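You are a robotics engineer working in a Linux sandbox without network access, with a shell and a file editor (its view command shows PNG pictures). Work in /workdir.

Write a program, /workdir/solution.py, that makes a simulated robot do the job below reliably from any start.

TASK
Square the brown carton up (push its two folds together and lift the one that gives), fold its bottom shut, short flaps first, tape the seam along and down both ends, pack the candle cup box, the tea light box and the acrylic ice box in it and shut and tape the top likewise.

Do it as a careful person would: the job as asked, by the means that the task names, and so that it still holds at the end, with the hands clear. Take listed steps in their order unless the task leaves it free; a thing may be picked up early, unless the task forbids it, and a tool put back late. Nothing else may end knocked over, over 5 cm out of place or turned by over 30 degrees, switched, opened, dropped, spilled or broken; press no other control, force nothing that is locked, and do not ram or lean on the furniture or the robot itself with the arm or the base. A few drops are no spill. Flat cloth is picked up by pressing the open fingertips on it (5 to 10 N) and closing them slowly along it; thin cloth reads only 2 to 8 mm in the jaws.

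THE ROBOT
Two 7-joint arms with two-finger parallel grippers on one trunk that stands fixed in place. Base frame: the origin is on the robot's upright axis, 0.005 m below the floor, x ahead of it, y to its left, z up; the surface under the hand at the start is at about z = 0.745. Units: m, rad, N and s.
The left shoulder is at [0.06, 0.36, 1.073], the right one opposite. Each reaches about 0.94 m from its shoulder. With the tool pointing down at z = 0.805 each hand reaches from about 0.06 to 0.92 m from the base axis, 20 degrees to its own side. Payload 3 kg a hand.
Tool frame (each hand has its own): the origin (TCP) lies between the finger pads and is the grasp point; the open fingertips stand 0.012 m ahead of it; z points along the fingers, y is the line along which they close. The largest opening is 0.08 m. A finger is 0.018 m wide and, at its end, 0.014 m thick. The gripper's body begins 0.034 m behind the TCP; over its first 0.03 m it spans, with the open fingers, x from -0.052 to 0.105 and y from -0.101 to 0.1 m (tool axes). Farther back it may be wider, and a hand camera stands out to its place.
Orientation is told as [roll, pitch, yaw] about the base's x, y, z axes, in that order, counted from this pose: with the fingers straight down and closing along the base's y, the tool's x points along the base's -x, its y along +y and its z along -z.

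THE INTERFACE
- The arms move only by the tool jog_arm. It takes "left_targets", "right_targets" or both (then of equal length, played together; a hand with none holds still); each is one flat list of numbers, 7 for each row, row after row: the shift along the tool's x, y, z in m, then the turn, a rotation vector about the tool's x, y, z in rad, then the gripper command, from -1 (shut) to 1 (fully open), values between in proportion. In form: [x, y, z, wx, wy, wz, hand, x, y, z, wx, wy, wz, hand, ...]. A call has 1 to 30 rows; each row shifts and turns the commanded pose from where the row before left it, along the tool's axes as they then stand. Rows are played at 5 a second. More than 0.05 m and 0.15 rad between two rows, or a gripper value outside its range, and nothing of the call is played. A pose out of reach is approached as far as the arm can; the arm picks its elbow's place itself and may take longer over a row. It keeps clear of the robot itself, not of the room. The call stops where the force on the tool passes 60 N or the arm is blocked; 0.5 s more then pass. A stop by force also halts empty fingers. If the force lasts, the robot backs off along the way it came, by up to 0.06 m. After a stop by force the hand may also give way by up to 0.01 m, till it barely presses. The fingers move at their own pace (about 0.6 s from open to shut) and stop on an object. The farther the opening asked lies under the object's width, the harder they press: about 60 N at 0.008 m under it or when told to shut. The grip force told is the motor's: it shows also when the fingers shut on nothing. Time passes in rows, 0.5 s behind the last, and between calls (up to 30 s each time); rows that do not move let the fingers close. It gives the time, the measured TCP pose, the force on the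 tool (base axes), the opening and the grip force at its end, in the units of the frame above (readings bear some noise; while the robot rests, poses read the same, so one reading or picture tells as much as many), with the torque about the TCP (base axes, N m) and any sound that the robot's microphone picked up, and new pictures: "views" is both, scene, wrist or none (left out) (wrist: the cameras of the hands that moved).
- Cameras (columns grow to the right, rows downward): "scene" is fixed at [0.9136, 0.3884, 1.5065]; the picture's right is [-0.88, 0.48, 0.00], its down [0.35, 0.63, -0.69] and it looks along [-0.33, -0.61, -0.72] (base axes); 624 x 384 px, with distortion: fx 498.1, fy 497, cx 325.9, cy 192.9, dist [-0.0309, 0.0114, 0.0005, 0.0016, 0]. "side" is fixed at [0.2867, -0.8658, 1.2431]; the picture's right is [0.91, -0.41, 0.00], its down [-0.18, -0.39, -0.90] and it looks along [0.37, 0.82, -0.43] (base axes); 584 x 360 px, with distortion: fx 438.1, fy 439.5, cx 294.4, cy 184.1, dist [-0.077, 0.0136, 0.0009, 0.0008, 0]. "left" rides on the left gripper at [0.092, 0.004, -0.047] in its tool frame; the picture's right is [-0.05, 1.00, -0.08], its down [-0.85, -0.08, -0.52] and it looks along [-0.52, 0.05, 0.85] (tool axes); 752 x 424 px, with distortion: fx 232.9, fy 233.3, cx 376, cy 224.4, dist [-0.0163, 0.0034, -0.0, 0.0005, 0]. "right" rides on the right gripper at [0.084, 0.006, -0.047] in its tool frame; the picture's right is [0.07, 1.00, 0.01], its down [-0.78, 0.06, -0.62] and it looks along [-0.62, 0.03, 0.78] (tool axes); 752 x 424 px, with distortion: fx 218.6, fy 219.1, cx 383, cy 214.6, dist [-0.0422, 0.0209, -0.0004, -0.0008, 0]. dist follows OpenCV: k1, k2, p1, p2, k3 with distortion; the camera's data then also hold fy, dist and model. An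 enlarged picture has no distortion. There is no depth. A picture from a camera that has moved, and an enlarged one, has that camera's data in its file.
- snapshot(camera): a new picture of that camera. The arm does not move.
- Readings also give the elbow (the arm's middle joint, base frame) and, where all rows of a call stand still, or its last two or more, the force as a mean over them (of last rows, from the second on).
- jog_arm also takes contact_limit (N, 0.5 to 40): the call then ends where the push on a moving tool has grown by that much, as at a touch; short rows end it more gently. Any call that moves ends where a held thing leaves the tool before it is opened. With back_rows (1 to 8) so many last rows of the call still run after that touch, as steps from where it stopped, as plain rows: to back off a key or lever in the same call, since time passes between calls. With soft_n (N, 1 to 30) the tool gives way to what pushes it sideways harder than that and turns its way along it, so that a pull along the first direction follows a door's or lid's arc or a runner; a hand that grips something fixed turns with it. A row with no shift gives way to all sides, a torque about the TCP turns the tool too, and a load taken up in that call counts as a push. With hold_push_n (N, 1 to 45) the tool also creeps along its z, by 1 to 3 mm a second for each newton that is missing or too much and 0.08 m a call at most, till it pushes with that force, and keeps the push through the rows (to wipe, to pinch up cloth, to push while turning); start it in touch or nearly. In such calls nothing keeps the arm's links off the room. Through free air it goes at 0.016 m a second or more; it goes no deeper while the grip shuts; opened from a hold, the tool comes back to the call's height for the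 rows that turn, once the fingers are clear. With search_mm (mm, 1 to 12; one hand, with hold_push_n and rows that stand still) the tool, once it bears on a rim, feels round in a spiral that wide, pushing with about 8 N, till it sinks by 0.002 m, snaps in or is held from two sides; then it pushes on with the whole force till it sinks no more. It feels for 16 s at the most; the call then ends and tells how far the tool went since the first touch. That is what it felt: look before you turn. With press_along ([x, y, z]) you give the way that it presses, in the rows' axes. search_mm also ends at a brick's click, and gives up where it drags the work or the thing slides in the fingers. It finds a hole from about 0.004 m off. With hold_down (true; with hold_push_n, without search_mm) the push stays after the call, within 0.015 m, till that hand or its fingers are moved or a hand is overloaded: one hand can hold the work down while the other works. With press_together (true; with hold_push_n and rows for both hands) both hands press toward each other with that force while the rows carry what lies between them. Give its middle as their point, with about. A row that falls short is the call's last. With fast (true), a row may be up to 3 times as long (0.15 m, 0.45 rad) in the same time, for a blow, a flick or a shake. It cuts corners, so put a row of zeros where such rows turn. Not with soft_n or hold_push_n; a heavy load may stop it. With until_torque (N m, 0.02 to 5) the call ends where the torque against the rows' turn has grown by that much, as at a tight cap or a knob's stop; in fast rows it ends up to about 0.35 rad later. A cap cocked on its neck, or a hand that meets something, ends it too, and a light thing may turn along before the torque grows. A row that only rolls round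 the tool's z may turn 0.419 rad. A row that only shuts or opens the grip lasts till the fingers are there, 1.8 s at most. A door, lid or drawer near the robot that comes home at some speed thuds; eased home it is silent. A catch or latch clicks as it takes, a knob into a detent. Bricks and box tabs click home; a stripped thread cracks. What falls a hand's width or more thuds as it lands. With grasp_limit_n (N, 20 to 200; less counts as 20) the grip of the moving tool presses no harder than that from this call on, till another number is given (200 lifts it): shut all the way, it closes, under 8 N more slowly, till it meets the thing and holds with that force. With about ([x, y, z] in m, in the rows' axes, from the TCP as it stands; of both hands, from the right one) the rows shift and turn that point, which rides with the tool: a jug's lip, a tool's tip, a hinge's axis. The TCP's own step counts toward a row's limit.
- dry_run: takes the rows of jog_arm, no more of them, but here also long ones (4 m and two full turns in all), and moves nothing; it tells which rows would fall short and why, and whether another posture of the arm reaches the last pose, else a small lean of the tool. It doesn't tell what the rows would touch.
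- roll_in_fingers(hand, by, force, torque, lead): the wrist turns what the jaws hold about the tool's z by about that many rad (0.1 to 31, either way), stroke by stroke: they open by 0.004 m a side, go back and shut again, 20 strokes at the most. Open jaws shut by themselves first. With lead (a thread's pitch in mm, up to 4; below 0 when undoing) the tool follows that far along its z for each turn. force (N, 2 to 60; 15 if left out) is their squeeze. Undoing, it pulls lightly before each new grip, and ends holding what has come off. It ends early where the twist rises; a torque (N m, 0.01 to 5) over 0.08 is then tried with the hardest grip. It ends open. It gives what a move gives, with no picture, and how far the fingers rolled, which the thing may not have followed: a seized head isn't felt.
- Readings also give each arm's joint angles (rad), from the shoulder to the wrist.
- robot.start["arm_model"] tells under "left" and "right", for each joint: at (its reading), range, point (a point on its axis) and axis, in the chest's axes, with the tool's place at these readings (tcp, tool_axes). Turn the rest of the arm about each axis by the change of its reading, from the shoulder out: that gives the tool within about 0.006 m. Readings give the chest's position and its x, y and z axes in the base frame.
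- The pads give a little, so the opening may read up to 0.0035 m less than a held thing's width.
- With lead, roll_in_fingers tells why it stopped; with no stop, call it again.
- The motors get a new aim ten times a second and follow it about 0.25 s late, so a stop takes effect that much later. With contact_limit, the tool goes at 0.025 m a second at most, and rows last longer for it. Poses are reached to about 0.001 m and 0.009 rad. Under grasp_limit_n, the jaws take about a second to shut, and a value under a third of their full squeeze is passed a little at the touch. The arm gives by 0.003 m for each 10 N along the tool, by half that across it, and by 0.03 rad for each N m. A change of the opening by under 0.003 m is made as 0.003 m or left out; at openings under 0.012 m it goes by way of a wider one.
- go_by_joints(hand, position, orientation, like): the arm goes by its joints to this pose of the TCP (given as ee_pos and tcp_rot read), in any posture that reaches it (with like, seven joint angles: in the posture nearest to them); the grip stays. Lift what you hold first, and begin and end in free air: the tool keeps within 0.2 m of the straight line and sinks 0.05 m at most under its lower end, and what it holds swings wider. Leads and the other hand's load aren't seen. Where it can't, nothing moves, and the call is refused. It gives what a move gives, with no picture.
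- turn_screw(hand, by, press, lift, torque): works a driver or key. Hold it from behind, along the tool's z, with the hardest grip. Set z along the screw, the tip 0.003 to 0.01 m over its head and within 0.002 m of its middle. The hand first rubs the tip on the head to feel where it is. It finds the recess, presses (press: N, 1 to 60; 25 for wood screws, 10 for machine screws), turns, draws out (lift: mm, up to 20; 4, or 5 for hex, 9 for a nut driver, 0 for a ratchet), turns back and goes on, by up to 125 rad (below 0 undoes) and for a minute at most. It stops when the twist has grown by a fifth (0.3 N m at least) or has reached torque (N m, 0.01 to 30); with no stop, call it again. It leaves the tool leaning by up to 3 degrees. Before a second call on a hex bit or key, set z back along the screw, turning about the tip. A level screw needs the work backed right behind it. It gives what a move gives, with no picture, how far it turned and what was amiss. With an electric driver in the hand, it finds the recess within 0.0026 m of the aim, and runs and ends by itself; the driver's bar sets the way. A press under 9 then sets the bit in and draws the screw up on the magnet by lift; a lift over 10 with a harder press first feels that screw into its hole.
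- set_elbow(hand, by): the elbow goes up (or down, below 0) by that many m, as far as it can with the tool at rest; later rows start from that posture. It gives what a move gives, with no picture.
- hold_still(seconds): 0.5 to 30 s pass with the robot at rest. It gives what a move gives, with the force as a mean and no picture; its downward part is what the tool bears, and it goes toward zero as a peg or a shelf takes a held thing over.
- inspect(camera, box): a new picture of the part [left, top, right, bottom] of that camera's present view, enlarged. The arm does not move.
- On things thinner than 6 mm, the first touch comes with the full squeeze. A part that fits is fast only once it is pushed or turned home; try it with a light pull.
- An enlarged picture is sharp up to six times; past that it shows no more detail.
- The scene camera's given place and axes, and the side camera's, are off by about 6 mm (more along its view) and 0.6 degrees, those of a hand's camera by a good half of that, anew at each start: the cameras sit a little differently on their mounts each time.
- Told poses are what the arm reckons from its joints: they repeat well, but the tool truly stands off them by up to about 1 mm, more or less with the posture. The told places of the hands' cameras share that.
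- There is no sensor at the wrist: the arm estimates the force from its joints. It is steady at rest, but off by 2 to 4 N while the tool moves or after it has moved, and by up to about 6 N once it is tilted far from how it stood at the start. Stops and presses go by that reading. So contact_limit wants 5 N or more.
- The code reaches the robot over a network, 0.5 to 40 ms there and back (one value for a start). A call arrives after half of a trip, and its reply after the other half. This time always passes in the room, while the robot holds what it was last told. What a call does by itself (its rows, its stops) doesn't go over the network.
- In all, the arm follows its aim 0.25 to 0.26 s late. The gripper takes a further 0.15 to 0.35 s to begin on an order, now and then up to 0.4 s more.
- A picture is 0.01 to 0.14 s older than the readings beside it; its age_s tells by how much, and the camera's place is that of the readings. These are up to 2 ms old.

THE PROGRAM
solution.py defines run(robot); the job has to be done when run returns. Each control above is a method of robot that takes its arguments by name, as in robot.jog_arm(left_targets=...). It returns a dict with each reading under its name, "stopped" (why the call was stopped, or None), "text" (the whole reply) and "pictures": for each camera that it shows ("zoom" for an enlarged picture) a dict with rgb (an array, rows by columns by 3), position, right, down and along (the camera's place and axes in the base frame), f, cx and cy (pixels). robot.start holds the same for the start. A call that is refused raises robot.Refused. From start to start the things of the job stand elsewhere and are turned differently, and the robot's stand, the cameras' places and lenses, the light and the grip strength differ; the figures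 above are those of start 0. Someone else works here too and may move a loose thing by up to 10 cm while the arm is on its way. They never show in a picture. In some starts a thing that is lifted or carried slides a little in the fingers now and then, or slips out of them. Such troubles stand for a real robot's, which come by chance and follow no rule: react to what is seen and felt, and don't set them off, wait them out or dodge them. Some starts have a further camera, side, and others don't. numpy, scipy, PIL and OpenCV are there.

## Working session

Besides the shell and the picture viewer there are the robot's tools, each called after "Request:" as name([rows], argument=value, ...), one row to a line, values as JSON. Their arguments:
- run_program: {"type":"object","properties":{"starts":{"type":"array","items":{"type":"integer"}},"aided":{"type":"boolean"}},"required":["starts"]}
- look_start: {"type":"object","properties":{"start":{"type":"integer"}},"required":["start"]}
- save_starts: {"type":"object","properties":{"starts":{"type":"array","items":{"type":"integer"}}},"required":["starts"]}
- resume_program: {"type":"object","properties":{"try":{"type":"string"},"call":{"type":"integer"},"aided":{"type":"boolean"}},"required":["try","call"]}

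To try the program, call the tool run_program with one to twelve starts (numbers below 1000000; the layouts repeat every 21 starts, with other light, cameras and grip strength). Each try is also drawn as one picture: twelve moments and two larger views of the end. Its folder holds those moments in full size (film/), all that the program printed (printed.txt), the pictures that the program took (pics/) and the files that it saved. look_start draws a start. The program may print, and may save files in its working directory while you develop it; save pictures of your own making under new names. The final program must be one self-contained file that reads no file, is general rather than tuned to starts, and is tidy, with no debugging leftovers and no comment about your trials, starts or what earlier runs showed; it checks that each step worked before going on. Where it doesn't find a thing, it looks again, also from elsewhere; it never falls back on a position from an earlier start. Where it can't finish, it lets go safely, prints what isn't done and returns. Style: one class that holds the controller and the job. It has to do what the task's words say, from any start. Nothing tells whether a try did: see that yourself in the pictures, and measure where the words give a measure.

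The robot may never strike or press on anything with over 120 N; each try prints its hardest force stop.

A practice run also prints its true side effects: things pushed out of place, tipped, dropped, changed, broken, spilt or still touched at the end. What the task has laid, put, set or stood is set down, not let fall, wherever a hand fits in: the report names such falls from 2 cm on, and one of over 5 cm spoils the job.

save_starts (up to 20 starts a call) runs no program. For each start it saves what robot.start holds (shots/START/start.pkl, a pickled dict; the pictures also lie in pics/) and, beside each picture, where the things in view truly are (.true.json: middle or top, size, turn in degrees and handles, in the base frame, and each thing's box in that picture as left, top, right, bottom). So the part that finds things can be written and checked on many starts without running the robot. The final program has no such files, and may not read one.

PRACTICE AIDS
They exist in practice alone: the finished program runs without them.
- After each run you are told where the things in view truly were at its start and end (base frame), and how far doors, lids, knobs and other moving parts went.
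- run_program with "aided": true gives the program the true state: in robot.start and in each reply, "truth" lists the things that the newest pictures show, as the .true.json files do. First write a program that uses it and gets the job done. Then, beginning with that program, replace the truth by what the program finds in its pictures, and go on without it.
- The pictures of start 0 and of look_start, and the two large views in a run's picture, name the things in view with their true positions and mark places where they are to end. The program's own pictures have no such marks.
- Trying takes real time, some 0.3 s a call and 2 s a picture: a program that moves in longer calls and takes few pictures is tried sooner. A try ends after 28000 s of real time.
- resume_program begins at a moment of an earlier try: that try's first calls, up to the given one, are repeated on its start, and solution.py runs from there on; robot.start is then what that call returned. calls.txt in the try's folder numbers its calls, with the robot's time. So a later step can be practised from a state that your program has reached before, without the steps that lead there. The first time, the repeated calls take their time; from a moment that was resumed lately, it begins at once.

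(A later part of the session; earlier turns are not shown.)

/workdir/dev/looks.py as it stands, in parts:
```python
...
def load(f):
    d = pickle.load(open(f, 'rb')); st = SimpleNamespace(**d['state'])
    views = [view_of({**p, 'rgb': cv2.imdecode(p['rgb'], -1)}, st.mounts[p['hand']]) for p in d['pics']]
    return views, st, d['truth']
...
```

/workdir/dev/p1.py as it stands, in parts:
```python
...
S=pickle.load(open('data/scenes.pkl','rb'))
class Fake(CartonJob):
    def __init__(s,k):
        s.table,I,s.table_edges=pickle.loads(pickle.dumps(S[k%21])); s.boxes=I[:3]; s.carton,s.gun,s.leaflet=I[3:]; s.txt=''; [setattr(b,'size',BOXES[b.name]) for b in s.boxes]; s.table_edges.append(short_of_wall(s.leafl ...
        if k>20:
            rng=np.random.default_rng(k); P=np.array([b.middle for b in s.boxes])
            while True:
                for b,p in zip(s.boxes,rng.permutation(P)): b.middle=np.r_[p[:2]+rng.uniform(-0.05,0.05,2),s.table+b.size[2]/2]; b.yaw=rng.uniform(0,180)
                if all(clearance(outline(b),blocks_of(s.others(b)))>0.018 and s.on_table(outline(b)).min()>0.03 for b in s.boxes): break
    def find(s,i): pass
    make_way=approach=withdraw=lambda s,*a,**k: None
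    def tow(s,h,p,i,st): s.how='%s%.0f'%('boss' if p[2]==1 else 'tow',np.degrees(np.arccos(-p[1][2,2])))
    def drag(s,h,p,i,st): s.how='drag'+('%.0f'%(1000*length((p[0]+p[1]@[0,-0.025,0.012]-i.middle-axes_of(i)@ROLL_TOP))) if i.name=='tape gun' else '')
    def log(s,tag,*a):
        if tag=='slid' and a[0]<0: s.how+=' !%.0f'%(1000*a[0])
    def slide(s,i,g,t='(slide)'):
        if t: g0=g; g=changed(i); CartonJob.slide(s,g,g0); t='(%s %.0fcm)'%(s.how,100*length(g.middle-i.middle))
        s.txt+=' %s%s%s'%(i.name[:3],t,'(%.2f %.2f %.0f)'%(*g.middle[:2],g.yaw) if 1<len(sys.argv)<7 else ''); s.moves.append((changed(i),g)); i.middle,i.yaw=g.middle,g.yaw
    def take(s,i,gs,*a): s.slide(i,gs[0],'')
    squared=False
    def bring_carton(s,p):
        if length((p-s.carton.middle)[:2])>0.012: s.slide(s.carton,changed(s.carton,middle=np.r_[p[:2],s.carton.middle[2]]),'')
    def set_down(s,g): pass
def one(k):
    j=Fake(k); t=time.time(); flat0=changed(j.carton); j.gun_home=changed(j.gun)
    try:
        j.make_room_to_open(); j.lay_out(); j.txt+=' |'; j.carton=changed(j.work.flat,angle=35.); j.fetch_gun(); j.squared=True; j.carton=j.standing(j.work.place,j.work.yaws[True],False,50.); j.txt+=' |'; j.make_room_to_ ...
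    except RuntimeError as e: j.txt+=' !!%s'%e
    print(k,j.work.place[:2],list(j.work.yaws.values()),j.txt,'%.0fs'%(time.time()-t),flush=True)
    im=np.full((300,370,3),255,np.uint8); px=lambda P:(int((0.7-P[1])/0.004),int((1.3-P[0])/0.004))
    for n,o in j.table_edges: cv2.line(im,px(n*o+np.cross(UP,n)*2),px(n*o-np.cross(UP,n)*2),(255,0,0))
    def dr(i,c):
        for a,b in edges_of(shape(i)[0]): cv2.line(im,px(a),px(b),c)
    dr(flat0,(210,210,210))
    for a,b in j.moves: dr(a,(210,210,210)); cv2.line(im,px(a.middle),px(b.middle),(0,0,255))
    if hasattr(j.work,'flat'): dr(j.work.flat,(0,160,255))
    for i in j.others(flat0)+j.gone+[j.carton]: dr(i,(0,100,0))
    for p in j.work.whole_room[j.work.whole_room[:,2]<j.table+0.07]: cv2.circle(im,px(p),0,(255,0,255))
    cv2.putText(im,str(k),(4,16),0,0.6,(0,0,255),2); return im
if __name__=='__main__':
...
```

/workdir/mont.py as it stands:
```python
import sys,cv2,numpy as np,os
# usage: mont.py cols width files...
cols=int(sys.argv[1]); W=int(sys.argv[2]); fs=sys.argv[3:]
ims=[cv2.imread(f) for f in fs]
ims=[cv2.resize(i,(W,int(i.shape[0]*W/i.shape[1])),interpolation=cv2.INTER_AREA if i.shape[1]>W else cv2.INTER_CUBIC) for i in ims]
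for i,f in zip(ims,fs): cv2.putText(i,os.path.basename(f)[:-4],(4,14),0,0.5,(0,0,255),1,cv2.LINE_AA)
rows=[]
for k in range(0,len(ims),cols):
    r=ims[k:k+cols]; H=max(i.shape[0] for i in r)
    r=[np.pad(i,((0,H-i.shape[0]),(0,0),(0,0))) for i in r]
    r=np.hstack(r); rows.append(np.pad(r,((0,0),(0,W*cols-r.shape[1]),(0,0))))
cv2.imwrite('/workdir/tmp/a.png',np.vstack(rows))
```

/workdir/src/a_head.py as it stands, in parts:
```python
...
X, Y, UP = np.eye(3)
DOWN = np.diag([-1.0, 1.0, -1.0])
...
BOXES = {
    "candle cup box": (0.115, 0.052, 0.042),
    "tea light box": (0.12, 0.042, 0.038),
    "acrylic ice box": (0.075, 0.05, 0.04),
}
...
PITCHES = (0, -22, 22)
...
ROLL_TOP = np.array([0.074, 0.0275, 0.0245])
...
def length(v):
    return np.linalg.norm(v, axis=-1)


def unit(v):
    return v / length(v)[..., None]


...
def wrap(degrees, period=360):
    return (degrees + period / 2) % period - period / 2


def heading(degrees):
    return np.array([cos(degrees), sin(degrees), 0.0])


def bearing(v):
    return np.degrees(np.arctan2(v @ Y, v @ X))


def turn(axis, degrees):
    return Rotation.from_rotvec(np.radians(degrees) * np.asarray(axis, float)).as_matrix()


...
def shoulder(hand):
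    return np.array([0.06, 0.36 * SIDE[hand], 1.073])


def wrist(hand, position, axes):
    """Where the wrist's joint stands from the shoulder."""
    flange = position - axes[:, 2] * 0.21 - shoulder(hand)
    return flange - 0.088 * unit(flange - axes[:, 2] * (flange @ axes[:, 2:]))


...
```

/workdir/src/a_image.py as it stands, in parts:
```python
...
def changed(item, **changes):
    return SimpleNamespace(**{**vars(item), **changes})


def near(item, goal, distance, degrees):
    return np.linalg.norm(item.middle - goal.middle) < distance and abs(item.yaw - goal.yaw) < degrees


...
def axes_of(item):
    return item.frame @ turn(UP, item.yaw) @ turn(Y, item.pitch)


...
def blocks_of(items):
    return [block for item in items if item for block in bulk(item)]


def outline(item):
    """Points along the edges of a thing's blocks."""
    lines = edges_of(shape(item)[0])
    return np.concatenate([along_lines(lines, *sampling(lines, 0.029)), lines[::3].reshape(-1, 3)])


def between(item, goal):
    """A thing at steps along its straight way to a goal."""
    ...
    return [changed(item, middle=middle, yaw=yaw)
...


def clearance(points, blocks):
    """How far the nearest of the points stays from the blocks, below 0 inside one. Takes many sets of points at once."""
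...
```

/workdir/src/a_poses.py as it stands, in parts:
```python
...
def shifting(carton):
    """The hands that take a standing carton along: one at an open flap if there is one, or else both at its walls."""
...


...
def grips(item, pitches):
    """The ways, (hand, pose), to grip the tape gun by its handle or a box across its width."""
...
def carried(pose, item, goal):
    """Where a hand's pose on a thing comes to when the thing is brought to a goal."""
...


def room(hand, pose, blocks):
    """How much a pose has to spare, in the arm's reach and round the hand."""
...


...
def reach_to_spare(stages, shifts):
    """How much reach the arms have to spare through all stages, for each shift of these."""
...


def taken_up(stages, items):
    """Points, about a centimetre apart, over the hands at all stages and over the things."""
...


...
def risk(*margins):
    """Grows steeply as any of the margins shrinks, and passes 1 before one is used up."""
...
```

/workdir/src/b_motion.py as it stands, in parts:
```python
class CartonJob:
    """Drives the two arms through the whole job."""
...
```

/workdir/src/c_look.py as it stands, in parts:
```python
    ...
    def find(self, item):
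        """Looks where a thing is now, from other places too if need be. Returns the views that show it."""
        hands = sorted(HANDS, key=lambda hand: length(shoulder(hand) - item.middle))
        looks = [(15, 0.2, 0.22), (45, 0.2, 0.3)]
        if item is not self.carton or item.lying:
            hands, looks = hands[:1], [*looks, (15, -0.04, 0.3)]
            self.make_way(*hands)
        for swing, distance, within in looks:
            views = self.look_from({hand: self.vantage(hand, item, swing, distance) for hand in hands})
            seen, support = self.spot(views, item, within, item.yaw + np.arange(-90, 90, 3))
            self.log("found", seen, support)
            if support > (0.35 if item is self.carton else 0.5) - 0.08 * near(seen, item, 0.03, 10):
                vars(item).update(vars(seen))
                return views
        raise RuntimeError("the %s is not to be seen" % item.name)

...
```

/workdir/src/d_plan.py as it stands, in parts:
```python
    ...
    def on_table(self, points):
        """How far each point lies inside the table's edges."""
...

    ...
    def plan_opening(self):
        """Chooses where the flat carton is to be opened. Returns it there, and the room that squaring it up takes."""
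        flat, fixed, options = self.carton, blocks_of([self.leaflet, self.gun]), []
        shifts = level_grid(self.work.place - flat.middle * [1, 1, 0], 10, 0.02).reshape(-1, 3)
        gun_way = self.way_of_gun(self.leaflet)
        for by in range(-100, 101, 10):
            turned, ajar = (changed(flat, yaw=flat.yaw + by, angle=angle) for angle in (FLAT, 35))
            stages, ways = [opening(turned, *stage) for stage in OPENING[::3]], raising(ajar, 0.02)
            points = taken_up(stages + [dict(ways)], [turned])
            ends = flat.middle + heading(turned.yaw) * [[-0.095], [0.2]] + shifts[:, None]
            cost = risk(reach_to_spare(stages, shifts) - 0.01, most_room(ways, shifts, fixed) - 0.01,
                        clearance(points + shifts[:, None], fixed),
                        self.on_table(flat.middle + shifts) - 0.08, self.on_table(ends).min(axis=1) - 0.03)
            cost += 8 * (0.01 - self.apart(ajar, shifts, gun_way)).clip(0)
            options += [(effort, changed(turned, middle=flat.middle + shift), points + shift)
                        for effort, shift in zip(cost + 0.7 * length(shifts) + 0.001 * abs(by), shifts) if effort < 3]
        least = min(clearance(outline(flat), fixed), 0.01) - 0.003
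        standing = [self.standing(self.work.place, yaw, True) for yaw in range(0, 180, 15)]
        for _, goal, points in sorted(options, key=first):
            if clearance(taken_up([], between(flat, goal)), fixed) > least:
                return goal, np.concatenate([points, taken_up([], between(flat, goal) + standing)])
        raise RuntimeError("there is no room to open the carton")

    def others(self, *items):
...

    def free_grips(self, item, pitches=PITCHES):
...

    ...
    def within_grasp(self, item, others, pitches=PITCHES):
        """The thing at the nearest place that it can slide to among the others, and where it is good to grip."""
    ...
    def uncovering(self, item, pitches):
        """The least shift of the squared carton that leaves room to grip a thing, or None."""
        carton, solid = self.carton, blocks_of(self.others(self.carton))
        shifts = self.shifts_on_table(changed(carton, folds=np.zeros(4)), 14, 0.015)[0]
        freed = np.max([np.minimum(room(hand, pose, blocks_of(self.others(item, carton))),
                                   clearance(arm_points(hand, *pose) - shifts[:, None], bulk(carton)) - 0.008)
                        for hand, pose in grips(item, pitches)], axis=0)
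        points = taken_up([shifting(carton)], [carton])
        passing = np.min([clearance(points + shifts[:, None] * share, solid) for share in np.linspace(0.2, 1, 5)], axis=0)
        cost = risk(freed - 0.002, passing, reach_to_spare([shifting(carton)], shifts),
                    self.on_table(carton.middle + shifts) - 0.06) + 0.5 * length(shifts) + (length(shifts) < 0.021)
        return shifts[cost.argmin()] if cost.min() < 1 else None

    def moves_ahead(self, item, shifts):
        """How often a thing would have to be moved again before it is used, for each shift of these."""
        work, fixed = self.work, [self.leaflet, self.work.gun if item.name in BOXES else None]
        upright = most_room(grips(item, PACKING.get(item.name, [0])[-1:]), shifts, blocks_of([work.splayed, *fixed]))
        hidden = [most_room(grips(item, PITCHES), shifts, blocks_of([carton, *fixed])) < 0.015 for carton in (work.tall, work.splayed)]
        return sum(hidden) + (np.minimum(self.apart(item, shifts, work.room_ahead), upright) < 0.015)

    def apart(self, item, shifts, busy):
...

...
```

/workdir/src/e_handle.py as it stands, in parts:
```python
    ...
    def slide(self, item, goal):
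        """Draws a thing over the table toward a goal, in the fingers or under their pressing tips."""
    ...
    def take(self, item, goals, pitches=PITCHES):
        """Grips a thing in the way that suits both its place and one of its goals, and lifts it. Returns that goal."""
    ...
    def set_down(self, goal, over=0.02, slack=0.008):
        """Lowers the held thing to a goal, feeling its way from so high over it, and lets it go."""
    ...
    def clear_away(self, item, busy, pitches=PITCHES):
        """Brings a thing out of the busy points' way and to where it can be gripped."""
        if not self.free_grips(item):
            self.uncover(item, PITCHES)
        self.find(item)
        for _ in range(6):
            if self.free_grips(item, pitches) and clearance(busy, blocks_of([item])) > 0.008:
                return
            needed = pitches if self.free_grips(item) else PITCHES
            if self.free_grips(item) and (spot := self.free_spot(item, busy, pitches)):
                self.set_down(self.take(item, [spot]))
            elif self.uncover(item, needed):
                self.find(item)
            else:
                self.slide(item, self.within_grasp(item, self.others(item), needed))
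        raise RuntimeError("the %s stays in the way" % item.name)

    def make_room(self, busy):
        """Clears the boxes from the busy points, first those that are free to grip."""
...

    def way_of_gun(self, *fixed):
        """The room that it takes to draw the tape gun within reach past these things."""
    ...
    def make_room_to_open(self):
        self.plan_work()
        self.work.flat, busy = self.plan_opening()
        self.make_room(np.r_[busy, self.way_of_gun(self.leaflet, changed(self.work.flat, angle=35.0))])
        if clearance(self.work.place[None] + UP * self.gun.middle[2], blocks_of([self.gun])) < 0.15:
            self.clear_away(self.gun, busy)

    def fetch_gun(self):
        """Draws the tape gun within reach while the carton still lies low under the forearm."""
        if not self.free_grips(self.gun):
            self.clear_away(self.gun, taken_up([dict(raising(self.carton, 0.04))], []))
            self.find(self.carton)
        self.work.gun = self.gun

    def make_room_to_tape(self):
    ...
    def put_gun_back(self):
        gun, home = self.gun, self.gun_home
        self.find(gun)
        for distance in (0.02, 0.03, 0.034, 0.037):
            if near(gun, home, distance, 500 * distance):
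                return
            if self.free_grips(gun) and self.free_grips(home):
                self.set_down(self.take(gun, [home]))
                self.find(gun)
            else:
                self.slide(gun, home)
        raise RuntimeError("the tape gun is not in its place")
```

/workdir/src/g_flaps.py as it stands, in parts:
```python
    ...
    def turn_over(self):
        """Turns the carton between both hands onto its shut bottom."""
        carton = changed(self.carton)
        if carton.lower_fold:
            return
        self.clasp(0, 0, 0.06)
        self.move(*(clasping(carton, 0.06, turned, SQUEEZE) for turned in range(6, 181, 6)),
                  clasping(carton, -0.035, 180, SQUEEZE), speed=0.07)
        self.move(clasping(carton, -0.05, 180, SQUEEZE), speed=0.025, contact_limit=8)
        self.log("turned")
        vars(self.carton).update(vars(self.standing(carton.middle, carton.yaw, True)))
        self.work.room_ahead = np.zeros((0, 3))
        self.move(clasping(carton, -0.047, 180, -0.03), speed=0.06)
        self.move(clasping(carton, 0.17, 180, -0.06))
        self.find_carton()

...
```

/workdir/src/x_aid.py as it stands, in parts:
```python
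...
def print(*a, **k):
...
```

View /workdir/tmp/a.png

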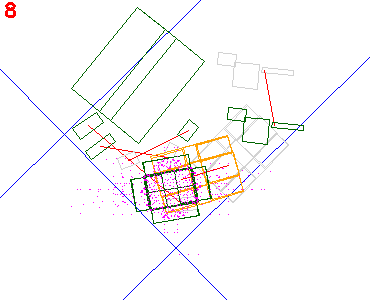

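```bash
cd /workdir && grep -h "work:" runs/084_start30/log.txt runs/084_start31/log.txt; sed "s#^exec(''.join.*#exec(open('runs/084_start21/solution.py').read())#" dev/p1.py > tmp/p1old.py; OMP_NUM_THREADS=1 python3 tmp/p1old.py 8 9 | cut -c1-400;  OMP_NUM_THREADS=1 python3 dev/p1.py 9 | cut -c1-400; diff <(sed -n '/def free_grips/,/def make_room_to_open/p' runs/084_start21/solution.py) <(cat src/d_plan.py src/e_handle.py | sed -n '/def free_grips/,/def make_room_to_open/p'); diff <(sed -n '1,/^def thing/p' runs/084_start21/solution.py) src/a_head.py | head -20;  diff <(sed -n '/^def opening/,/^class /p' runs/084_start21/solution.py) src/a_poses.py
```

```text
12 work: [ 0.56  -0.144  0.   ] {True: 10, False: -90} []
12 work: [0.512 0.16  0.   ] {True: 10, False: -90} []
9 [ 0.56 -0.14] [10, -90]  can(0.77 -0.70 132) tea(0.68 -0.55 113) acr(0.69 0.15 145) car(drag 21cm)(0.56 -0.06 -89) | tap(drag22 18cm)(0.81 -0.44 86) | | | tap(boss23 16cm)(0.95 -0.51 86) 17s
8 [0.53 0.  ] [0, -80]  can(0.80 0.35 125) tea(0.71 0.30 127) acr(0.61 0.23 202) car(drag 20cm)(0.59 -0.02 -74) | tap(drag34 22cm)(0.80 -0.40 85) | acr(0.78 -0.08 262) | can(0.65 0.23 125) car(0.51 -0.03 -80) | tap(boss23 14cm)(0.93 -0.37 85) tap(drag22 6cm)(0.99 -0.36 85) 23s
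9 [ 0.56 -0.03] [0, -80]  can(0.49 -0.20 132) can(drag 3cm)(0.49 -0.23 132) can(drag 0cm)(0.49 -0.23 132) can(drag 0cm)(0.49 -0.23 132) can(drag 0cm)(0.49 -0.23 132) can(drag 0cm)(0.49 -0.23 132) !!the candle cup box stays in the way 25s
132c132
<             return self.follow({hand: [(None, None, SHUT)] * 6}, grasp_limit_n=200)
---
>             return self.follow({hand: [(None, None, SHUT)] * 6})
134c134
<             self.follow({hand: [(None, None, jaws(box.size[1] - 0.003))] * 6}, grasp_limit_n=20)
---
>             self.follow({hand: [(None, None, jaws(box.size[1] - 0.0033))] * 6})
180c180
<         self.settle([hand], jaws(self.load_width() + 0.009), grasp_limit_n=200)
---
>         self.settle([hand], jaws(self.load_width() + 0.009))
184a185,191
>     def uncover(self, item, pitches):
>         """Shifts the squared carton where that leaves room to grip a thing. Returns whether it did."""
>         shift = self.uncovering(item, pitches) if self.squared else None
>         if shift is not None:
>             self.bring_carton(self.carton.middle + shift)
>         return shift is not None
> 
186a194,195
>         if not self.free_grips(item):
>             self.uncover(item, PITCHES)
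194,195c203
<             elif self.squared and (shift := self.uncovering(item, needed)) is not None:
<                 self.bring_carton(self.carton.middle + shift)
---
>             elif self.uncover(item, needed):
213,219d212
< # ---------------------------------------------------------------------- shapes
< # A block is four rows: its middle and its three half edges. A line is its two ends.
< BLOCK_EDGES = np.array([[np.r_[1, np.roll([end, a, b], axis)] for end in (-1, 1)]
<                         for a in (-1, 1) for b in (-1, 1) for axis in range(3)])
< 
< 
< def thing(name, middle, yaw=0.0, **more):
0a1,2
> # ---------------------------------------------------------------------- poses of the hands
> 
94,95c96,98
< def trapping(carton, fold, height):
<     """The left hand on the side edge of the far long flap; the right one's open fingertips so high over both short flaps."""
---
> def trapping(carton, fold, height, away=0.0):
>     """The left hand on the side edge of the far long flap, or `away` from it; the right one's open fingertips so high
>     over both short flaps."""
98c101,102
<     return {"left": (hinge_of(carton, out) + flap * 0.053 + side * (LENGTH / 2 - 0.013), frame(-side - flap * 0.15, -flap)),
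---
>     edge = hinge_of(carton, out) + flap * 0.053 + side * (LENGTH / 2 - 0.013)
>     return {"left": back_from((edge, frame(-side - flap * 0.15, -flap)), away),
219d222
< class CartonJob:
```

```bash
cd /workdir && sed -i 's/^    cv2.putText(im,str(k)/    for p in getattr(j,"busy",np.zeros((0,3))):\n        if p[2]<j.table+0.08: cv2.circle(im,px(p),0,(255,200,0))\n&/; s/^    def set_down(s,g): pass/&\n    def make_room(s,b): s.busy=b; CartonJob.make_room(s,b)/' dev/p1.py; sed "s#^exec(''.join.*#exec(open('runs/084_start21/solution.py').read())#" dev/p1.py | sed 's/j.make_room_to_tape()/CartonJob.make_room(j,j.work.room_ahead)/' > tmp/p1old.py; OMP_NUM_THREADS=1 python3 tmp/p1old.py 9 >/dev/null; cp tmp/a.png tmp/o.png; OMP_NUM_THREADS=1 python3 dev/p1.py 9 > /dev/null; cp tmp/a.png tmp/n.png; python3 mont.py 2 700 tmp/o.png tmp/n.png
```

```text
(no output)
```

View /workdir/tmp/a.png

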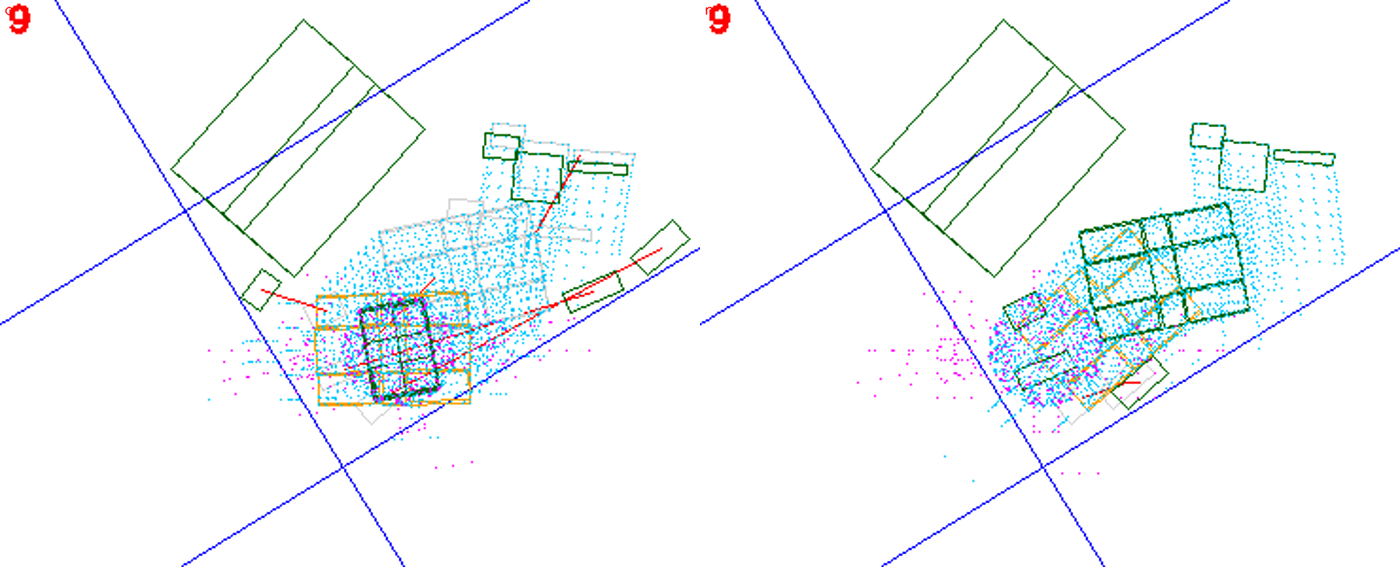

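```bash
cd /workdir && cat > tmp/c.py <<'E'
import sys; sys.argv=['x']; __name__='x'
exec(open('dev/p1.py').read())
for k in range(21):
    tb,I,E=S[k]; L=I[5]
    n=min(E,key=lambda e:e[0]@heading(L.yaw+90)); th=bearing(-n[0])-90; R=turn(UP,-th)
    left=[o for m,o in E if (R@m)[0]<-0.9]; right=[o for m,o in E if (R@m)[0]>0.9]
    o=np.array([(R@L.middle)[0] if not left else -left[0]+0.0,-n[1],0])
    f=lambda i:'%5.2f %4.2f %4.0f'%(*(R@i.middle-o)[:2],wrap(i.yaw-th,360 if i.name in('carton','tape gun') else 180))
    print('%2d'%k,'*' if not left else ' ','rob %5.2f %5.2f %3.0f'%(*(-o)[:2],-th),'|'.join(f(i) for i in I),np.round(np.array(right)-o[0],2))
E
OMP_NUM_THREADS=1 python3 tmp/c.py
```

```text
 0   rob  0.12 -0.33  82  0.23 0.42  -56| 0.12 0.20    9| 0.13 0.10   -5| 0.36 0.22  -32| 0.72 0.24  143| 0.50 0.56   -7 []
 1   rob -0.17 -0.27  57  0.13 0.09   88| 0.09 0.26   16| 0.22 0.29   10| 0.30 0.12   -2| 0.72 0.13   67| 0.38 0.59    4 []
 2   rob -0.18 -0.33  56  0.29 0.30   -2| 0.09 0.05   -9| 0.11 0.34  -13| 0.33 0.13  -17| 0.72 0.16   86| 0.42 0.58   -0 []
 3   rob -0.10 -0.25  52  0.16 0.12   19| 0.11 0.18   14| 0.15 0.30  -88| 0.32 0.27  -22| 0.68 0.15   58| 0.31 0.55  -16 []
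 4   rob -0.18 -0.26  52  0.06 0.10  -30| 0.12 0.21   -5| 0.14 0.37  -32| 0.37 0.16  -12| 0.73 0.18   99| 0.42 0.58    0 []
 5   rob -0.09 -0.25  47  0.16 0.10  -24| 0.07 0.28   10| 0.21 0.30   49| 0.37 0.19  -16| 0.75 0.21  135| 0.43 0.58   -0 []
 6   rob -0.12 -0.21  55  0.11 0.28  -88| 0.17 0.18   11| 0.11 0.39   20| 0.34 0.21   20| 0.78 0.31  141| 0.30 0.59  -11 []
 7   rob -0.26 -0.30  60  0.07 0.09   45| 0.15 0.21    1| 0.18 0.35  -19| 0.34 0.17   -7| 0.75 0.20  122| 0.43 0.58   -0 []
 8   rob -0.22 -0.22  46  0.14 0.10  -40| 0.23 0.28   22| 0.11 0.38  -23| 0.38 0.09    1| 0.75 0.25  130| 0.39 0.52    7 []
 9   rob -0.18 -0.25  59  0.15 0.08   11| 0.11 0.17   -9| 0.14 0.30   -7| 0.37 0.24  -20| 0.77 0.30  144| 0.30 0.55   17 []
10   rob -0.16 -0.24  30  0.10 0.34  -86| 0.07 0.18   60| 0.10 0.07   -2| 0.36 0.17   94| 0.65 0.18   97| 0.44 0.56   11 []
11   rob -0.11 -0.27  54  0.17 0.20  -10| 0.12 0.09  -77| 0.20 0.35  -20| 0.38 0.21    2| 0.72 0.16   57| 0.33 0.62    4 []
12   rob -0.18 -0.21  55  0.15 0.09   23| 0.08 0.21  -87| 0.17 0.23   30| 0.39 0.24   10| 0.75 0.25  124| 0.36 0.65  -11 []
13   rob  0.39 -0.35 102  0.17 0.32    4| 0.14 0.24   -2| 0.12 0.09  -23| 0.37 0.22   87| 0.67 0.25  158| 0.40 0.64   -7 []
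14   rob  0.21 -0.25  88  0.14 0.20  -22| 0.09 0.11  -83| 0.13 0.39  -54| 0.32 0.21  -32| 0.68 0.18  102| 0.47 0.58   14 []
15   rob -0.23 -0.23  55  0.20 0.13   70| 0.09 0.29   -3| 0.25 0.38  -76| 0.40 0.15   25| 0.73 0.25   61| 0.32 0.61    3 []
16   rob  0.31 -0.43  94  0.25 0.36   -6| 0.14 0.16  -28| 0.10 0.07   24| 0.38 0.20   43| 0.70 0.24   53| 0.39 0.61   -5 []
17   rob  0.27 -0.28  99  0.06 0.28   81| 0.14 0.10   33| 0.15 0.35  -59| 0.36 0.28  -58| 0.73 0.27  152| 0.49 0.59   -0 []
18   rob  0.24 -0.23  88  0.12 0.25   -3| 0.13 0.12  -21| 0.12 0.39  -39| 0.39 0.23  -14| 0.75 0.18  115| 0.42 0.58   -0 []
19   rob  0.29 -0.33 101  0.16 0.19  -10| 0.07 0.09   53| 0.08 0.34   -2| 0.35 0.08   12| 0.71 0.20   46| 0.42 0.50   -7 []
20   rob -0.17 -0.26  59  0.32 0.36  -58| 0.12 0.27   17| 0.07 0.09  -40| 0.40 0.16   26| 0.74 0.27   41| 0.39 0.59    8 []
```

```bash
cd /workdir && cat > tmp/e.py <<'E'
import sys; sys.path.insert(0,'dev'); from sub import *
sub('dev/p1.py','class Fake(CartonJob):','''def table_frame(k):
    tb,I,E=S[k]; n=min(E,key=lambda e:e[0]@heading(I[5].yaw+90)); th=bearing(-n[0])-90; R=turn(UP,-th)
    return th,R,np.array([-[o for m,o in E if (R@m)[0]<-0.9][0],-n[1],0])
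def far(I): return length((I[4].middle+axes_of(I[4])@ROLL_TOP-shoulder('right'))[:2])
def synth(k):
    rng=np.random.default_rng(k); most=max(far(s[1]) for s in S[:21]) if isinstance(S,list) else max(far(S[i][1]) for i in range(21))
    while True:
        r,a,g,l=rng.integers(0,21,4); tb,_,E=pickle.loads(pickle.dumps(S[r])); th,R,o=table_frame(r); I=[]
        for n,src in enumerate((a,a,a,a,g,l)):
            i=pickle.loads(pickle.dumps(S[src][1][n])); t2,R2,o2=table_frame(src)
            i.middle=R.T@(R2@i.middle-o2+o)+UP*(tb-S[src][0]); i.yaw=wrap(i.yaw-t2+th); I.append(i)
        if far(I)<=most and all(clearance(outline(I[n]),blocks_of(I[:n]))>0.012 and all(clearance(outline(x),blocks_of([I[n]]))>0.012 for x in I[:n]) for n in (4,5)): return tb,I,E
class Fake(CartonJob):''')
sub('dev/p1.py',"s.table,I,s.table_edges=pickle.loads(pickle.dumps(S[k%21]));","s.table,I,s.table_edges=synth(k) if k>=1000 else pickle.loads(pickle.dumps(S[k%21]));")
sub('dev/p1.py',"        if k>20:","        if 20<k<1000:")
E
python3 tmp/e.py; (OMP_NUM_THREADS=1 python3 dev/p1.py $(seq 1000 1047) > tmp/syn_new.txt 2>&1; grep -c . tmp/syn_new.txt; grep '!' tmp/syn_new.txt | cut -c1-220)
```

```text
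34
```

```bash
cd /workdir && tail -8 tmp/syn_new.txt; python3 -c "
import pickle
S=pickle.load(open('data/scenes.pkl','rb')); print(type(S),len(S),[len(S[k][2]) for k in range(21)])"
```

```text
  File "/workdir/dev/p1.py", line 60, in <module>
    ims=Pool(2).map(one,[int(a) for a in sys.argv[1:]] or range(21),1)
    return self._map_async(func, iterable, mapstar, chunksize).get()
           ~~~~~~~~~~~~~~~~~~~~~~~~~~~~~~~~~~~~~~~~~~~~~~~~~~~~~~~^^
    raise self._value
AttributeError: 'types.SimpleNamespace' object has no attribute 'size'
<class 'dict'> 21 [2, 2, 2, 2, 2, 2, 2, 2, 2, 2, 2, 2, 2, 2, 2, 2, 2, 2, 2, 2, 2]
```

```bash
cd /workdir && sed -i 's/i.yaw=wrap(i.yaw-t2+th); I.append(i)/i.yaw=wrap(i.yaw-t2+th); i.size=BOXES.get(i.name); I.append(i)/' dev/p1.py; (OMP_NUM_THREADS=1 timeout 570 python3 dev/p1.py $(seq 1000 1041) > tmp/syn_new.txt 2>&1; grep -c . tmp/syn_new.txt; grep '!' tmp/syn_new.txt | cut -c1-220)
```

```text
42
1019 [ 0.62 -0.13] [0, -90]  can tea car(drag 13cm) | tap(tow12 10cm) | | tea(drag !-9 3cm) car acr | tap(tow12 10cm) 14s
```

```bash
cd /workdir && cat > tmp/c.py <<'E'
import sys; sys.argv=['x','8']; __name__='x'
exec(open('dev/p1.py').read())
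fs=CartonJob.free_spot; un=CartonJob.uncovering
def f(s,i,b,p):
    r=fs(s,i,b,p); print('free_spot',i.name,i.middle,p,r and r.middle,[(h[0],round(1000*float(room(h,q,blocks_of(s.others(i)))))) for h,q in grips(i,PITCHES) if h=='left']); return r
def u(s,i,p):
    r=un(s,i,p); print('uncovering',i.name,p,r,[(o.name[:4],[round(1000*float(room(h,q,blocks_of([o])))) for h,q in grips(i,PITCHES) if h=='left']) for o in s.others(i)]); return r
Fake.free_spot=f; Fake.uncovering=u
one(8)
E
OMP_NUM_THREADS=1 python3 tmp/c.py
```

```text
free_spot candle cup box [ 0.48 -0.03  0.76] (0, -22, 22) [0.8  0.35 0.76] [('l', -26), ('l', -23), ('l', -23), ('l', 35), ('l', 21), ('l', 41)]
free_spot tea light box [0.67 0.03 0.75] (0, -22, 22) [0.71 0.3  0.75] [('l', 29), ('l', 17), ('l', 9), ('l', 29), ('l', 14), ('l', 17)]
free_spot acrylic ice box [0.66 0.19 0.76] (0, -22, 22) [ 0.78 -0.05  0.76] [('l', -20), ('l', -17), ('l', -16), ('l', -8), ('l', 10), ('l', -18)]
free_spot candle cup box [0.8  0.35 0.76] [12] None [('l', -40), ('l', -55), ('l', -14), ('l', 2), ('l', 20), ('l', -45)]
uncovering candle cup box [12] None [('leaf', [-40, -55, -14, 2, 34, -45]), ('tape', [-18, -15, -14, 60, 98, 7]), ('cart', [-18, -15, -14, 60, 98, 7]), ('tea ', [-18, -15, -14, 20, 20, 7]), ('acry', [-18, -15, -14, 60, 98, 7])]
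8 [0.54 0.02] [0, -80]  can(0.80 0.35 125) tea(0.71 0.30 127) acr(0.78 -0.05 142) car(drag 20cm)(0.58 -0.02 -74) | tap(drag34 22cm)(0.80 -0.40 85) | | !!the candle cup box cannot be got at 21s
```

```bash
cd /workdir && cat > tmp/e.py <<'E'
import sys; sys.path.insert(0,'dev'); from sub import *
sub('src/e_handle.py','''    def uncover(self''','''    def bring(self, item, goal):
        """Lifts a thing to a goal if one grip suits both places, or else slides it toward there."""
        blocks = blocks_of(self.others(item))
        if any(room(hand, carried(pose, item, goal), blocks) > 0.002 for hand, pose in self.free_grips(item)):
            self.set_down(self.take(item, [goal]))
        else:
            self.slide(item, goal)

    def uncover(self''')
sub('src/e_handle.py','''                self.set_down(self.take(item, [spot]))
''','''                self.bring(item, spot)
''')
sub('src/e_handle.py','''                self.slide(item, self.within_grasp(item, self.others(item), needed))''','''                self.bring(item, self.within_grasp(item, self.others(item), needed))''')
sub('src/e_handle.py','''        self.find(gun)
        for distance in (0.02, 0.03, 0.034, 0.037):
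            if near(gun, home, distance, 500 * distance):
                return
            if self.free_grips(gun) and self.free_grips(home):
                self.set_down(self.take(gun, [home]))
                self.find(gun)
            else:
                self.slide(gun, home)
''','''        for distance in (0.02, 0.03, 0.034, 0.037, 0.04):
            self.find(gun)
            if near(gun, home, distance, 500 * distance):
                return
            self.bring(gun, home)
''')
sub('src/e_handle.py','''        self.work.flat, busy = self.plan_opening()
        self.make_room(np.r_[busy, self.way_of_gun(self.leaflet, changed(self.work.flat, angle=35.0))])
''','''        work = self.work
        work.flat, work.room_to_open = self.plan_opening()
        work.gun_way = self.way_of_gun(self.leaflet, changed(work.flat, angle=35.0))
        busy = np.r_[work.room_to_open, taken_up([], between(self.carton, work.flat))]
        self.make_room(busy)
''')
sub('src/e_handle.py','''clearance(self.work.place[None] + UP''','''clearance(work.place[None] + UP''')
sub('src/e_handle.py','''        if not self.free_grips(self.gun):
            self.clear_away(''','''        if not self.free_grips(self.gun):
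            self.make_room(np.r_[self.work.room_to_open, self.way_of_gun(self.leaflet, self.carton)])
            self.clear_away(''')
sub('src/d_plan.py','''np.concatenate([points, taken_up([], between(flat, goal) + standing)])''','''np.r_[points, taken_up([], standing)]''')
sub('src/d_plan.py','''        return sum(hidden) + (np.minimum(self.apart(item, shifts, work.room_ahead), upright) < 0.015)
''','''        in_the_way = np.minimum(self.apart(item, shifts, work.room_ahead), upright) < 0.015
        return sum(hidden) + in_the_way + 3 * risk((self.apart(item, shifts, work.gun_way) - 0.012).clip(0)) * (item.name in BOXES)
''')
sub('dev/p1.py',"def make_room(s,b): s.busy=b;","def make_room(s,b): s.__dict__.setdefault('busy',b);")
E
python3 tmp/e.py;  OMP_NUM_THREADS=1 python3 dev/p1.py 2>&1 | cut -c1-200
```

```text
0 [ 0.56 -0.02] [0, -90]  can tea acr | | | | 20s
1 [ 0.59 -0.03] [0, -90]  can tea acr car(drag 12cm) | | | acr | 22s
3 [ 0.56 -0.02] [0, -80]  acr can(drag 5cm) can tea car(drag 5cm) | | | | 16s
2 [ 0.61 -0.02] [0, -90]  can tea acr car(drag 11cm) | tap(tow12 11cm) | acr | car acr | tap(tow12 11cm) 20s
5 [0.56 0.  ] [0, -90]  can tea acr car(drag 7cm) | tap(boss14 13cm) | | | tap(boss14 13cm) 21s
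4 [ 0.56 -0.02] [0, -90]  can tea acr car(drag 10cm) | tap(tow12 11cm) | acr | tea | tap(tow12 11cm) 25s
7 [ 0.62 -0.13] [0, -90]  can tea acr car(drag 18cm) | tea tap(drag22 19cm) | | car acr | tap(tow0 6cm) tap(boss23 11cm) 21s
6 [ 0.56 -0.02] [0, -80]  can tea acr car(drag 6cm) | tap(boss23 13cm) | | | tap(boss23 13cm) 23s
8 [0.54 0.02] [0, -80]  can tea acr car(drag 20cm) | tap(drag34 22cm) | | | tap(boss23 14cm) tap(drag22 6cm) 20s
9 [ 0.56 -0.03] [0, -80]  can tea acr car(drag 17cm) | can tap(drag22 20cm) | tea acr | can | tap(boss23 17cm) 26s
10 [0.5  0.16] [10, -80]  can tea acr car(drag 13cm) | tap(drag40 17cm) | | | tap(tow24 14cm) 18s
11 [ 0.56 -0.02] [0, -90]  can tea acr car(drag 6cm) | | | | 18s
12 [ 0.59 -0.03] [0, -90]  tea acr car(drag 11cm) | tap(boss23 14cm) | | car car | tap(boss23 14cm) 24s
14 [0.48 0.06] [10, -90]  can tea acr car(drag 10cm) | | | | 19s
13 [ 0.61 -0.02] [0, -90]  can tea acr car(drag 22cm) | | tap | | tap 37s
16 [0.61 0.02] [0, -80]  can tea acr car(drag 11cm) | | | | 19s
15 [ 0.59 -0.06] [0, -80]  can tea car(drag 19cm) | tap(tow12 16cm) | can | car tea | tap(tow12 16cm) 22s
17 [0.56 0.02] [0, -90]  can tea acr car(drag 3cm) | | | | 20s
18 [0.46 0.08] [10, -90]  can tea acr car(drag 13cm) | | | | 21s
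19 [0.51 0.03] [5, -90]  can tea car(drag 13cm) | | | car | 14s
20 [ 0.59 -0.03] [0, -90]  can tea acr car(drag 16cm) | tap(tow0 !-4 14cm) | can | car | tap(tow12 14cm) 25s
```

```bash
cd /workdir && cat > tmp/e.py <<'E'
import sys; sys.path.insert(0,'dev'); from sub import *
sub('src/e_handle.py','''        self.work.gun = self.gun
''','''        self.work.gun, self.work.gun_way = self.gun, NOWHERE
''')
sub('src/g_flaps.py','''np.zeros((0, 3))''','''NOWHERE''')
sub('src/a_head.py','''HANDS = ''','''NOWHERE = np.zeros((0, 3))
HANDS = ''')
E
python3 tmp/e.py; OMP_NUM_THREADS=1 timeout 575 python3 dev/p1.py $(for r in 1 2 3 4 5 6; do for k in 7 8 9 10 12 15 20; do echo $((k+21*r)); done; done) > tmp/perm.txt 2>&1; grep -c . tmp/perm.txt; grep '!' tmp/perm.txt | cut -c1-220
```

```text
42
29 [0.54 0.02] [0, -80]  can acr car(drag 20cm) | tap(drag34 22cm) | | !!the candle cup box cannot be got at 21s
57 [ 0.59 -0.06] [0, -80]  can acr car(drag 19cm) | tea(drag !-0 11cm) tap(tow12 16cm) | can | car acr | tap(tow12 16cm) 22s
62 [ 0.59 -0.03] [0, -90]  can tea acr car(drag 16cm) | tap(tow0 !-4 15cm) | | | tap(tow12 15cm) 26s
93 [ 0.56 -0.03] [0, -80]  can tea acr car(drag 17cm) | can can can can can can !!the candle cup box stays in the way 41s
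104 [ 0.59 -0.03] [0, -90]  tea acr car(drag 16cm) | tap(tow0 !-11 22cm) | tap | | tap(tow12 15cm) 25s
```

```bash
cd /workdir && OMP_NUM_THREADS=1 python3 dev/p1.py 29 93 | cut -c1-420; sed -i "s/one(8)/one(29)/" tmp/c.py; OMP_NUM_THREADS=1 python3 tmp/c.py | tail -3 | cut -c1-330; python3 mont.py 1 1300 tmp/a.png
```

```text
29 [0.54 0.02] [0, -80]  can(0.78 0.36 -41) acr(0.75 0.02 18) car(drag 20cm)(0.58 -0.02 -74) | tap(drag34 22cm)(0.80 -0.40 85) | | !!the candle cup box cannot be got at 22s
93 [ 0.56 -0.03] [0, -80]  can(0.77 -0.57 89) tea(0.67 0.15 22) acr(0.89 -0.20 19) car(drag 17cm)(0.58 -0.11 -49) | can(0.73 -0.41 119) can(0.73 -0.45 119) can(0.73 -0.40 119) can(0.73 -0.45 119) can(0.73 -0.41 119) can(0.73 -0.45 119) !!the candle cup box stays in the way 43s
free_spot candle cup box [0.78 0.36 0.76] [12] None [('l', 35), ('l', 20), ('l', -40), ('l', -24), ('l', -43), ('l', -21)]
uncovering candle cup box [12] None [('leaf', [35, 67, -40, -24, -43, -21]), ('tape', [78, 128, 11, -24, -21, -21]), ('cart', [78, 118, 11, -24, -21, -21]), ('tea ', [35, 20, 11, -24, -21, -21]), ('acry', [78, 128, 11, -24, -21, -21])]
29 [0.54 0.02] [0, -80]  can(0.78 0.36 -41) acr(0.75 0.02 18) car(drag 20cm)(0.58 -0.02 -74) | tap(drag34 22cm)(0.80 -0.40 85) | | !!the candle cup box cannot be got at 23s
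```

View /workdir/tmp/a.png

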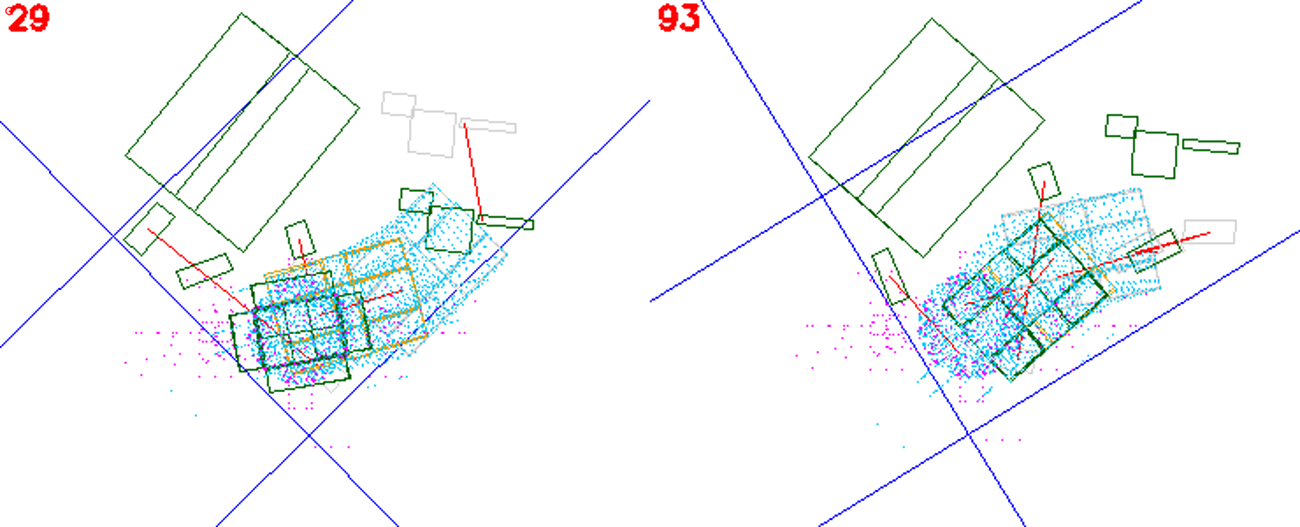

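```bash
cd /workdir && cat > tmp/e.py <<'E'
import sys; sys.path.insert(0,'dev'); from sub import *
sub('src/d_plan.py','''        """The least shift of the squared carton that leaves room to grip a thing, or None."""''','''        """The least shift of the squared carton that leaves room to grip a thing or, failing this, one that leaves room to
        set it down elsewhere; else None."""''')
sub('src/d_plan.py','''        cost = risk(freed - 0.002, passing, reach_to_spare([shifting(carton)], shifts),
                    self.on_table(carton.middle + shifts) - 0.06) + 0.5 * length(shifts) + (length(shifts) < 0.021)
''','''        stages = [shifting(carton), {nearer_hands(item)[0]: (carton.middle, DOWN)}]
        cost = risk(passing, reach_to_spare(stages, shifts), self.on_table(carton.middle + shifts) - 0.06)
        away = shifts @ unit(carton.middle - item.middle) * bool(self.free_grips(item))
        cost += np.minimum(risk(freed - 0.002), 1.1 - 2.5 * away.clip(0, 0.15)) + 0.5 * length(shifts) + (length(shifts) < 0.021)
''')
sub('src/c_look.py','''        hands = sorted(HANDS, key=lambda hand: length(shoulder(hand) - item.middle))
        looks = [''','''        hands, looks = nearer_hands(item), [''')
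sub('src/a_head.py','''def wrist(''','''def nearer_hands(item):
    return sorted(HANDS, key=lambda hand: length(shoulder(hand) - item.middle))


def wrist(''')
E
python3 tmp/e.py; OMP_NUM_THREADS=1 timeout 575 python3 dev/p1.py 29 2 7 12 15 19 20 28 33 36 49 54 57 70 75 1019 2>&1 | cut -c1-200; dev/mk.sh dev/retry.py; for k in 7 8 9 10; do echo $k; done | OMP_NUM_THREADS=1 xargs -P2 -n1 python3 dev/audit.py;  OMP_NUM_THREADS=1 python3 dev/smoke.py 12
```

```text
2 [ 0.61 -0.02] [0, -90]  can tea acr car(drag 11cm) | tap(tow12 11cm) | acr | car acr | tap(tow12 11cm) 23s
29 [0.54 0.02] [0, -80]  can acr car(drag 20cm) | tap(drag34 22cm) | | car can tea | tap(boss23 14cm) tap(drag22 6cm) 25s
7 [ 0.62 -0.13] [0, -90]  can tea acr car(drag 18cm) | tea tap(drag22 19cm) | | car acr | tap(tow0 6cm) tap(boss23 11cm) 23s
12 [ 0.59 -0.03] [0, -90]  tea acr car(drag 11cm) | tap(boss23 14cm) | | car car | tap(boss23 14cm) 25s
19 [0.51 0.03] [5, -90]  can tea car(drag 13cm) | | | car | 15s
15 [ 0.59 -0.06] [0, -80]  can tea car(drag 19cm) | tap(tow12 16cm) | can | car tea | tap(tow12 16cm) 21s
28 [ 0.62 -0.13] [0, -90]  can tea acr car(drag 18cm) | can tap(drag22 19cm) | | car car acr | tap(tow0 6cm) tap(boss23 11cm) 23s
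20 [ 0.59 -0.03] [0, -90]  can tea acr car(drag 16cm) | tap(tow0 !-4 14cm) | can | car | tap(tow12 14cm) 26s
33 [ 0.59 -0.03] [0, -90]  can acr car(drag 11cm) | tap(boss23 14cm) | | car car | tap(boss23 14cm) 24s
36 [ 0.59 -0.06] [0, -80]  can tea car(drag 19cm) | tea tap(tow12 14cm) | can | can car acr | tap(tow12 14cm) 27s
49 [ 0.62 -0.13] [0, -90]  can tea tea acr car(drag 18cm) | tea tap(drag22 19cm) | | car car acr | tap(tow0 6cm) tap(boss23 11cm) 24s
54 [ 0.59 -0.03] [0, -90]  can tea car(drag 11cm) | tea tap(boss23 14cm) | | tea acr | tap(boss23 14cm) 27s
57 [ 0.59 -0.06] [0, -80]  can acr car(drag 19cm) | tea(drag !-0 11cm) tap(tow12 16cm) | can | car acr | tap(tow12 16cm) 23s
70 [ 0.62 -0.13] [0, -90]  can tea acr car(drag 18cm) | tea tap(drag22 19cm) | | car car acr | tap(tow0 6cm) tap(boss23 11cm) 23s
1019 [ 0.62 -0.13] [0, -90]  can tea car(drag 13cm) | tap(tow12 10cm) | | tea(drag !-9 3cm) car acr | tap(tow12 10cm) 16s
75 [ 0.59 -0.03] [0, -90]  can tea car(drag 11cm) | tap(boss23 14cm) | | acr | tap(boss23 14cm) 23s
8 strain r fetch_gun>slide>drag 5; leaf l make_room_to_open>approach>travel 10; leaf l pack>set_in>take 19; leaf l trap_short_flaps>trap_short_flaps 21
7 strain r put_gun_back>slide>tow 8; strain r pack>set_in>take 8
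10 strain r fetch_gun>slide>drag 4; leaf l pack>set_in>take 19; leaf l make_room_to_open>bring>set_down 21
9 leaf l trap_short_flaps>trap_short_flaps -1; leaf l make_room_to_open>bring>set_down 21; leaf r make_room_to_tape>bring>take 22
The carton is packed, shut and taped.
458 calls
```

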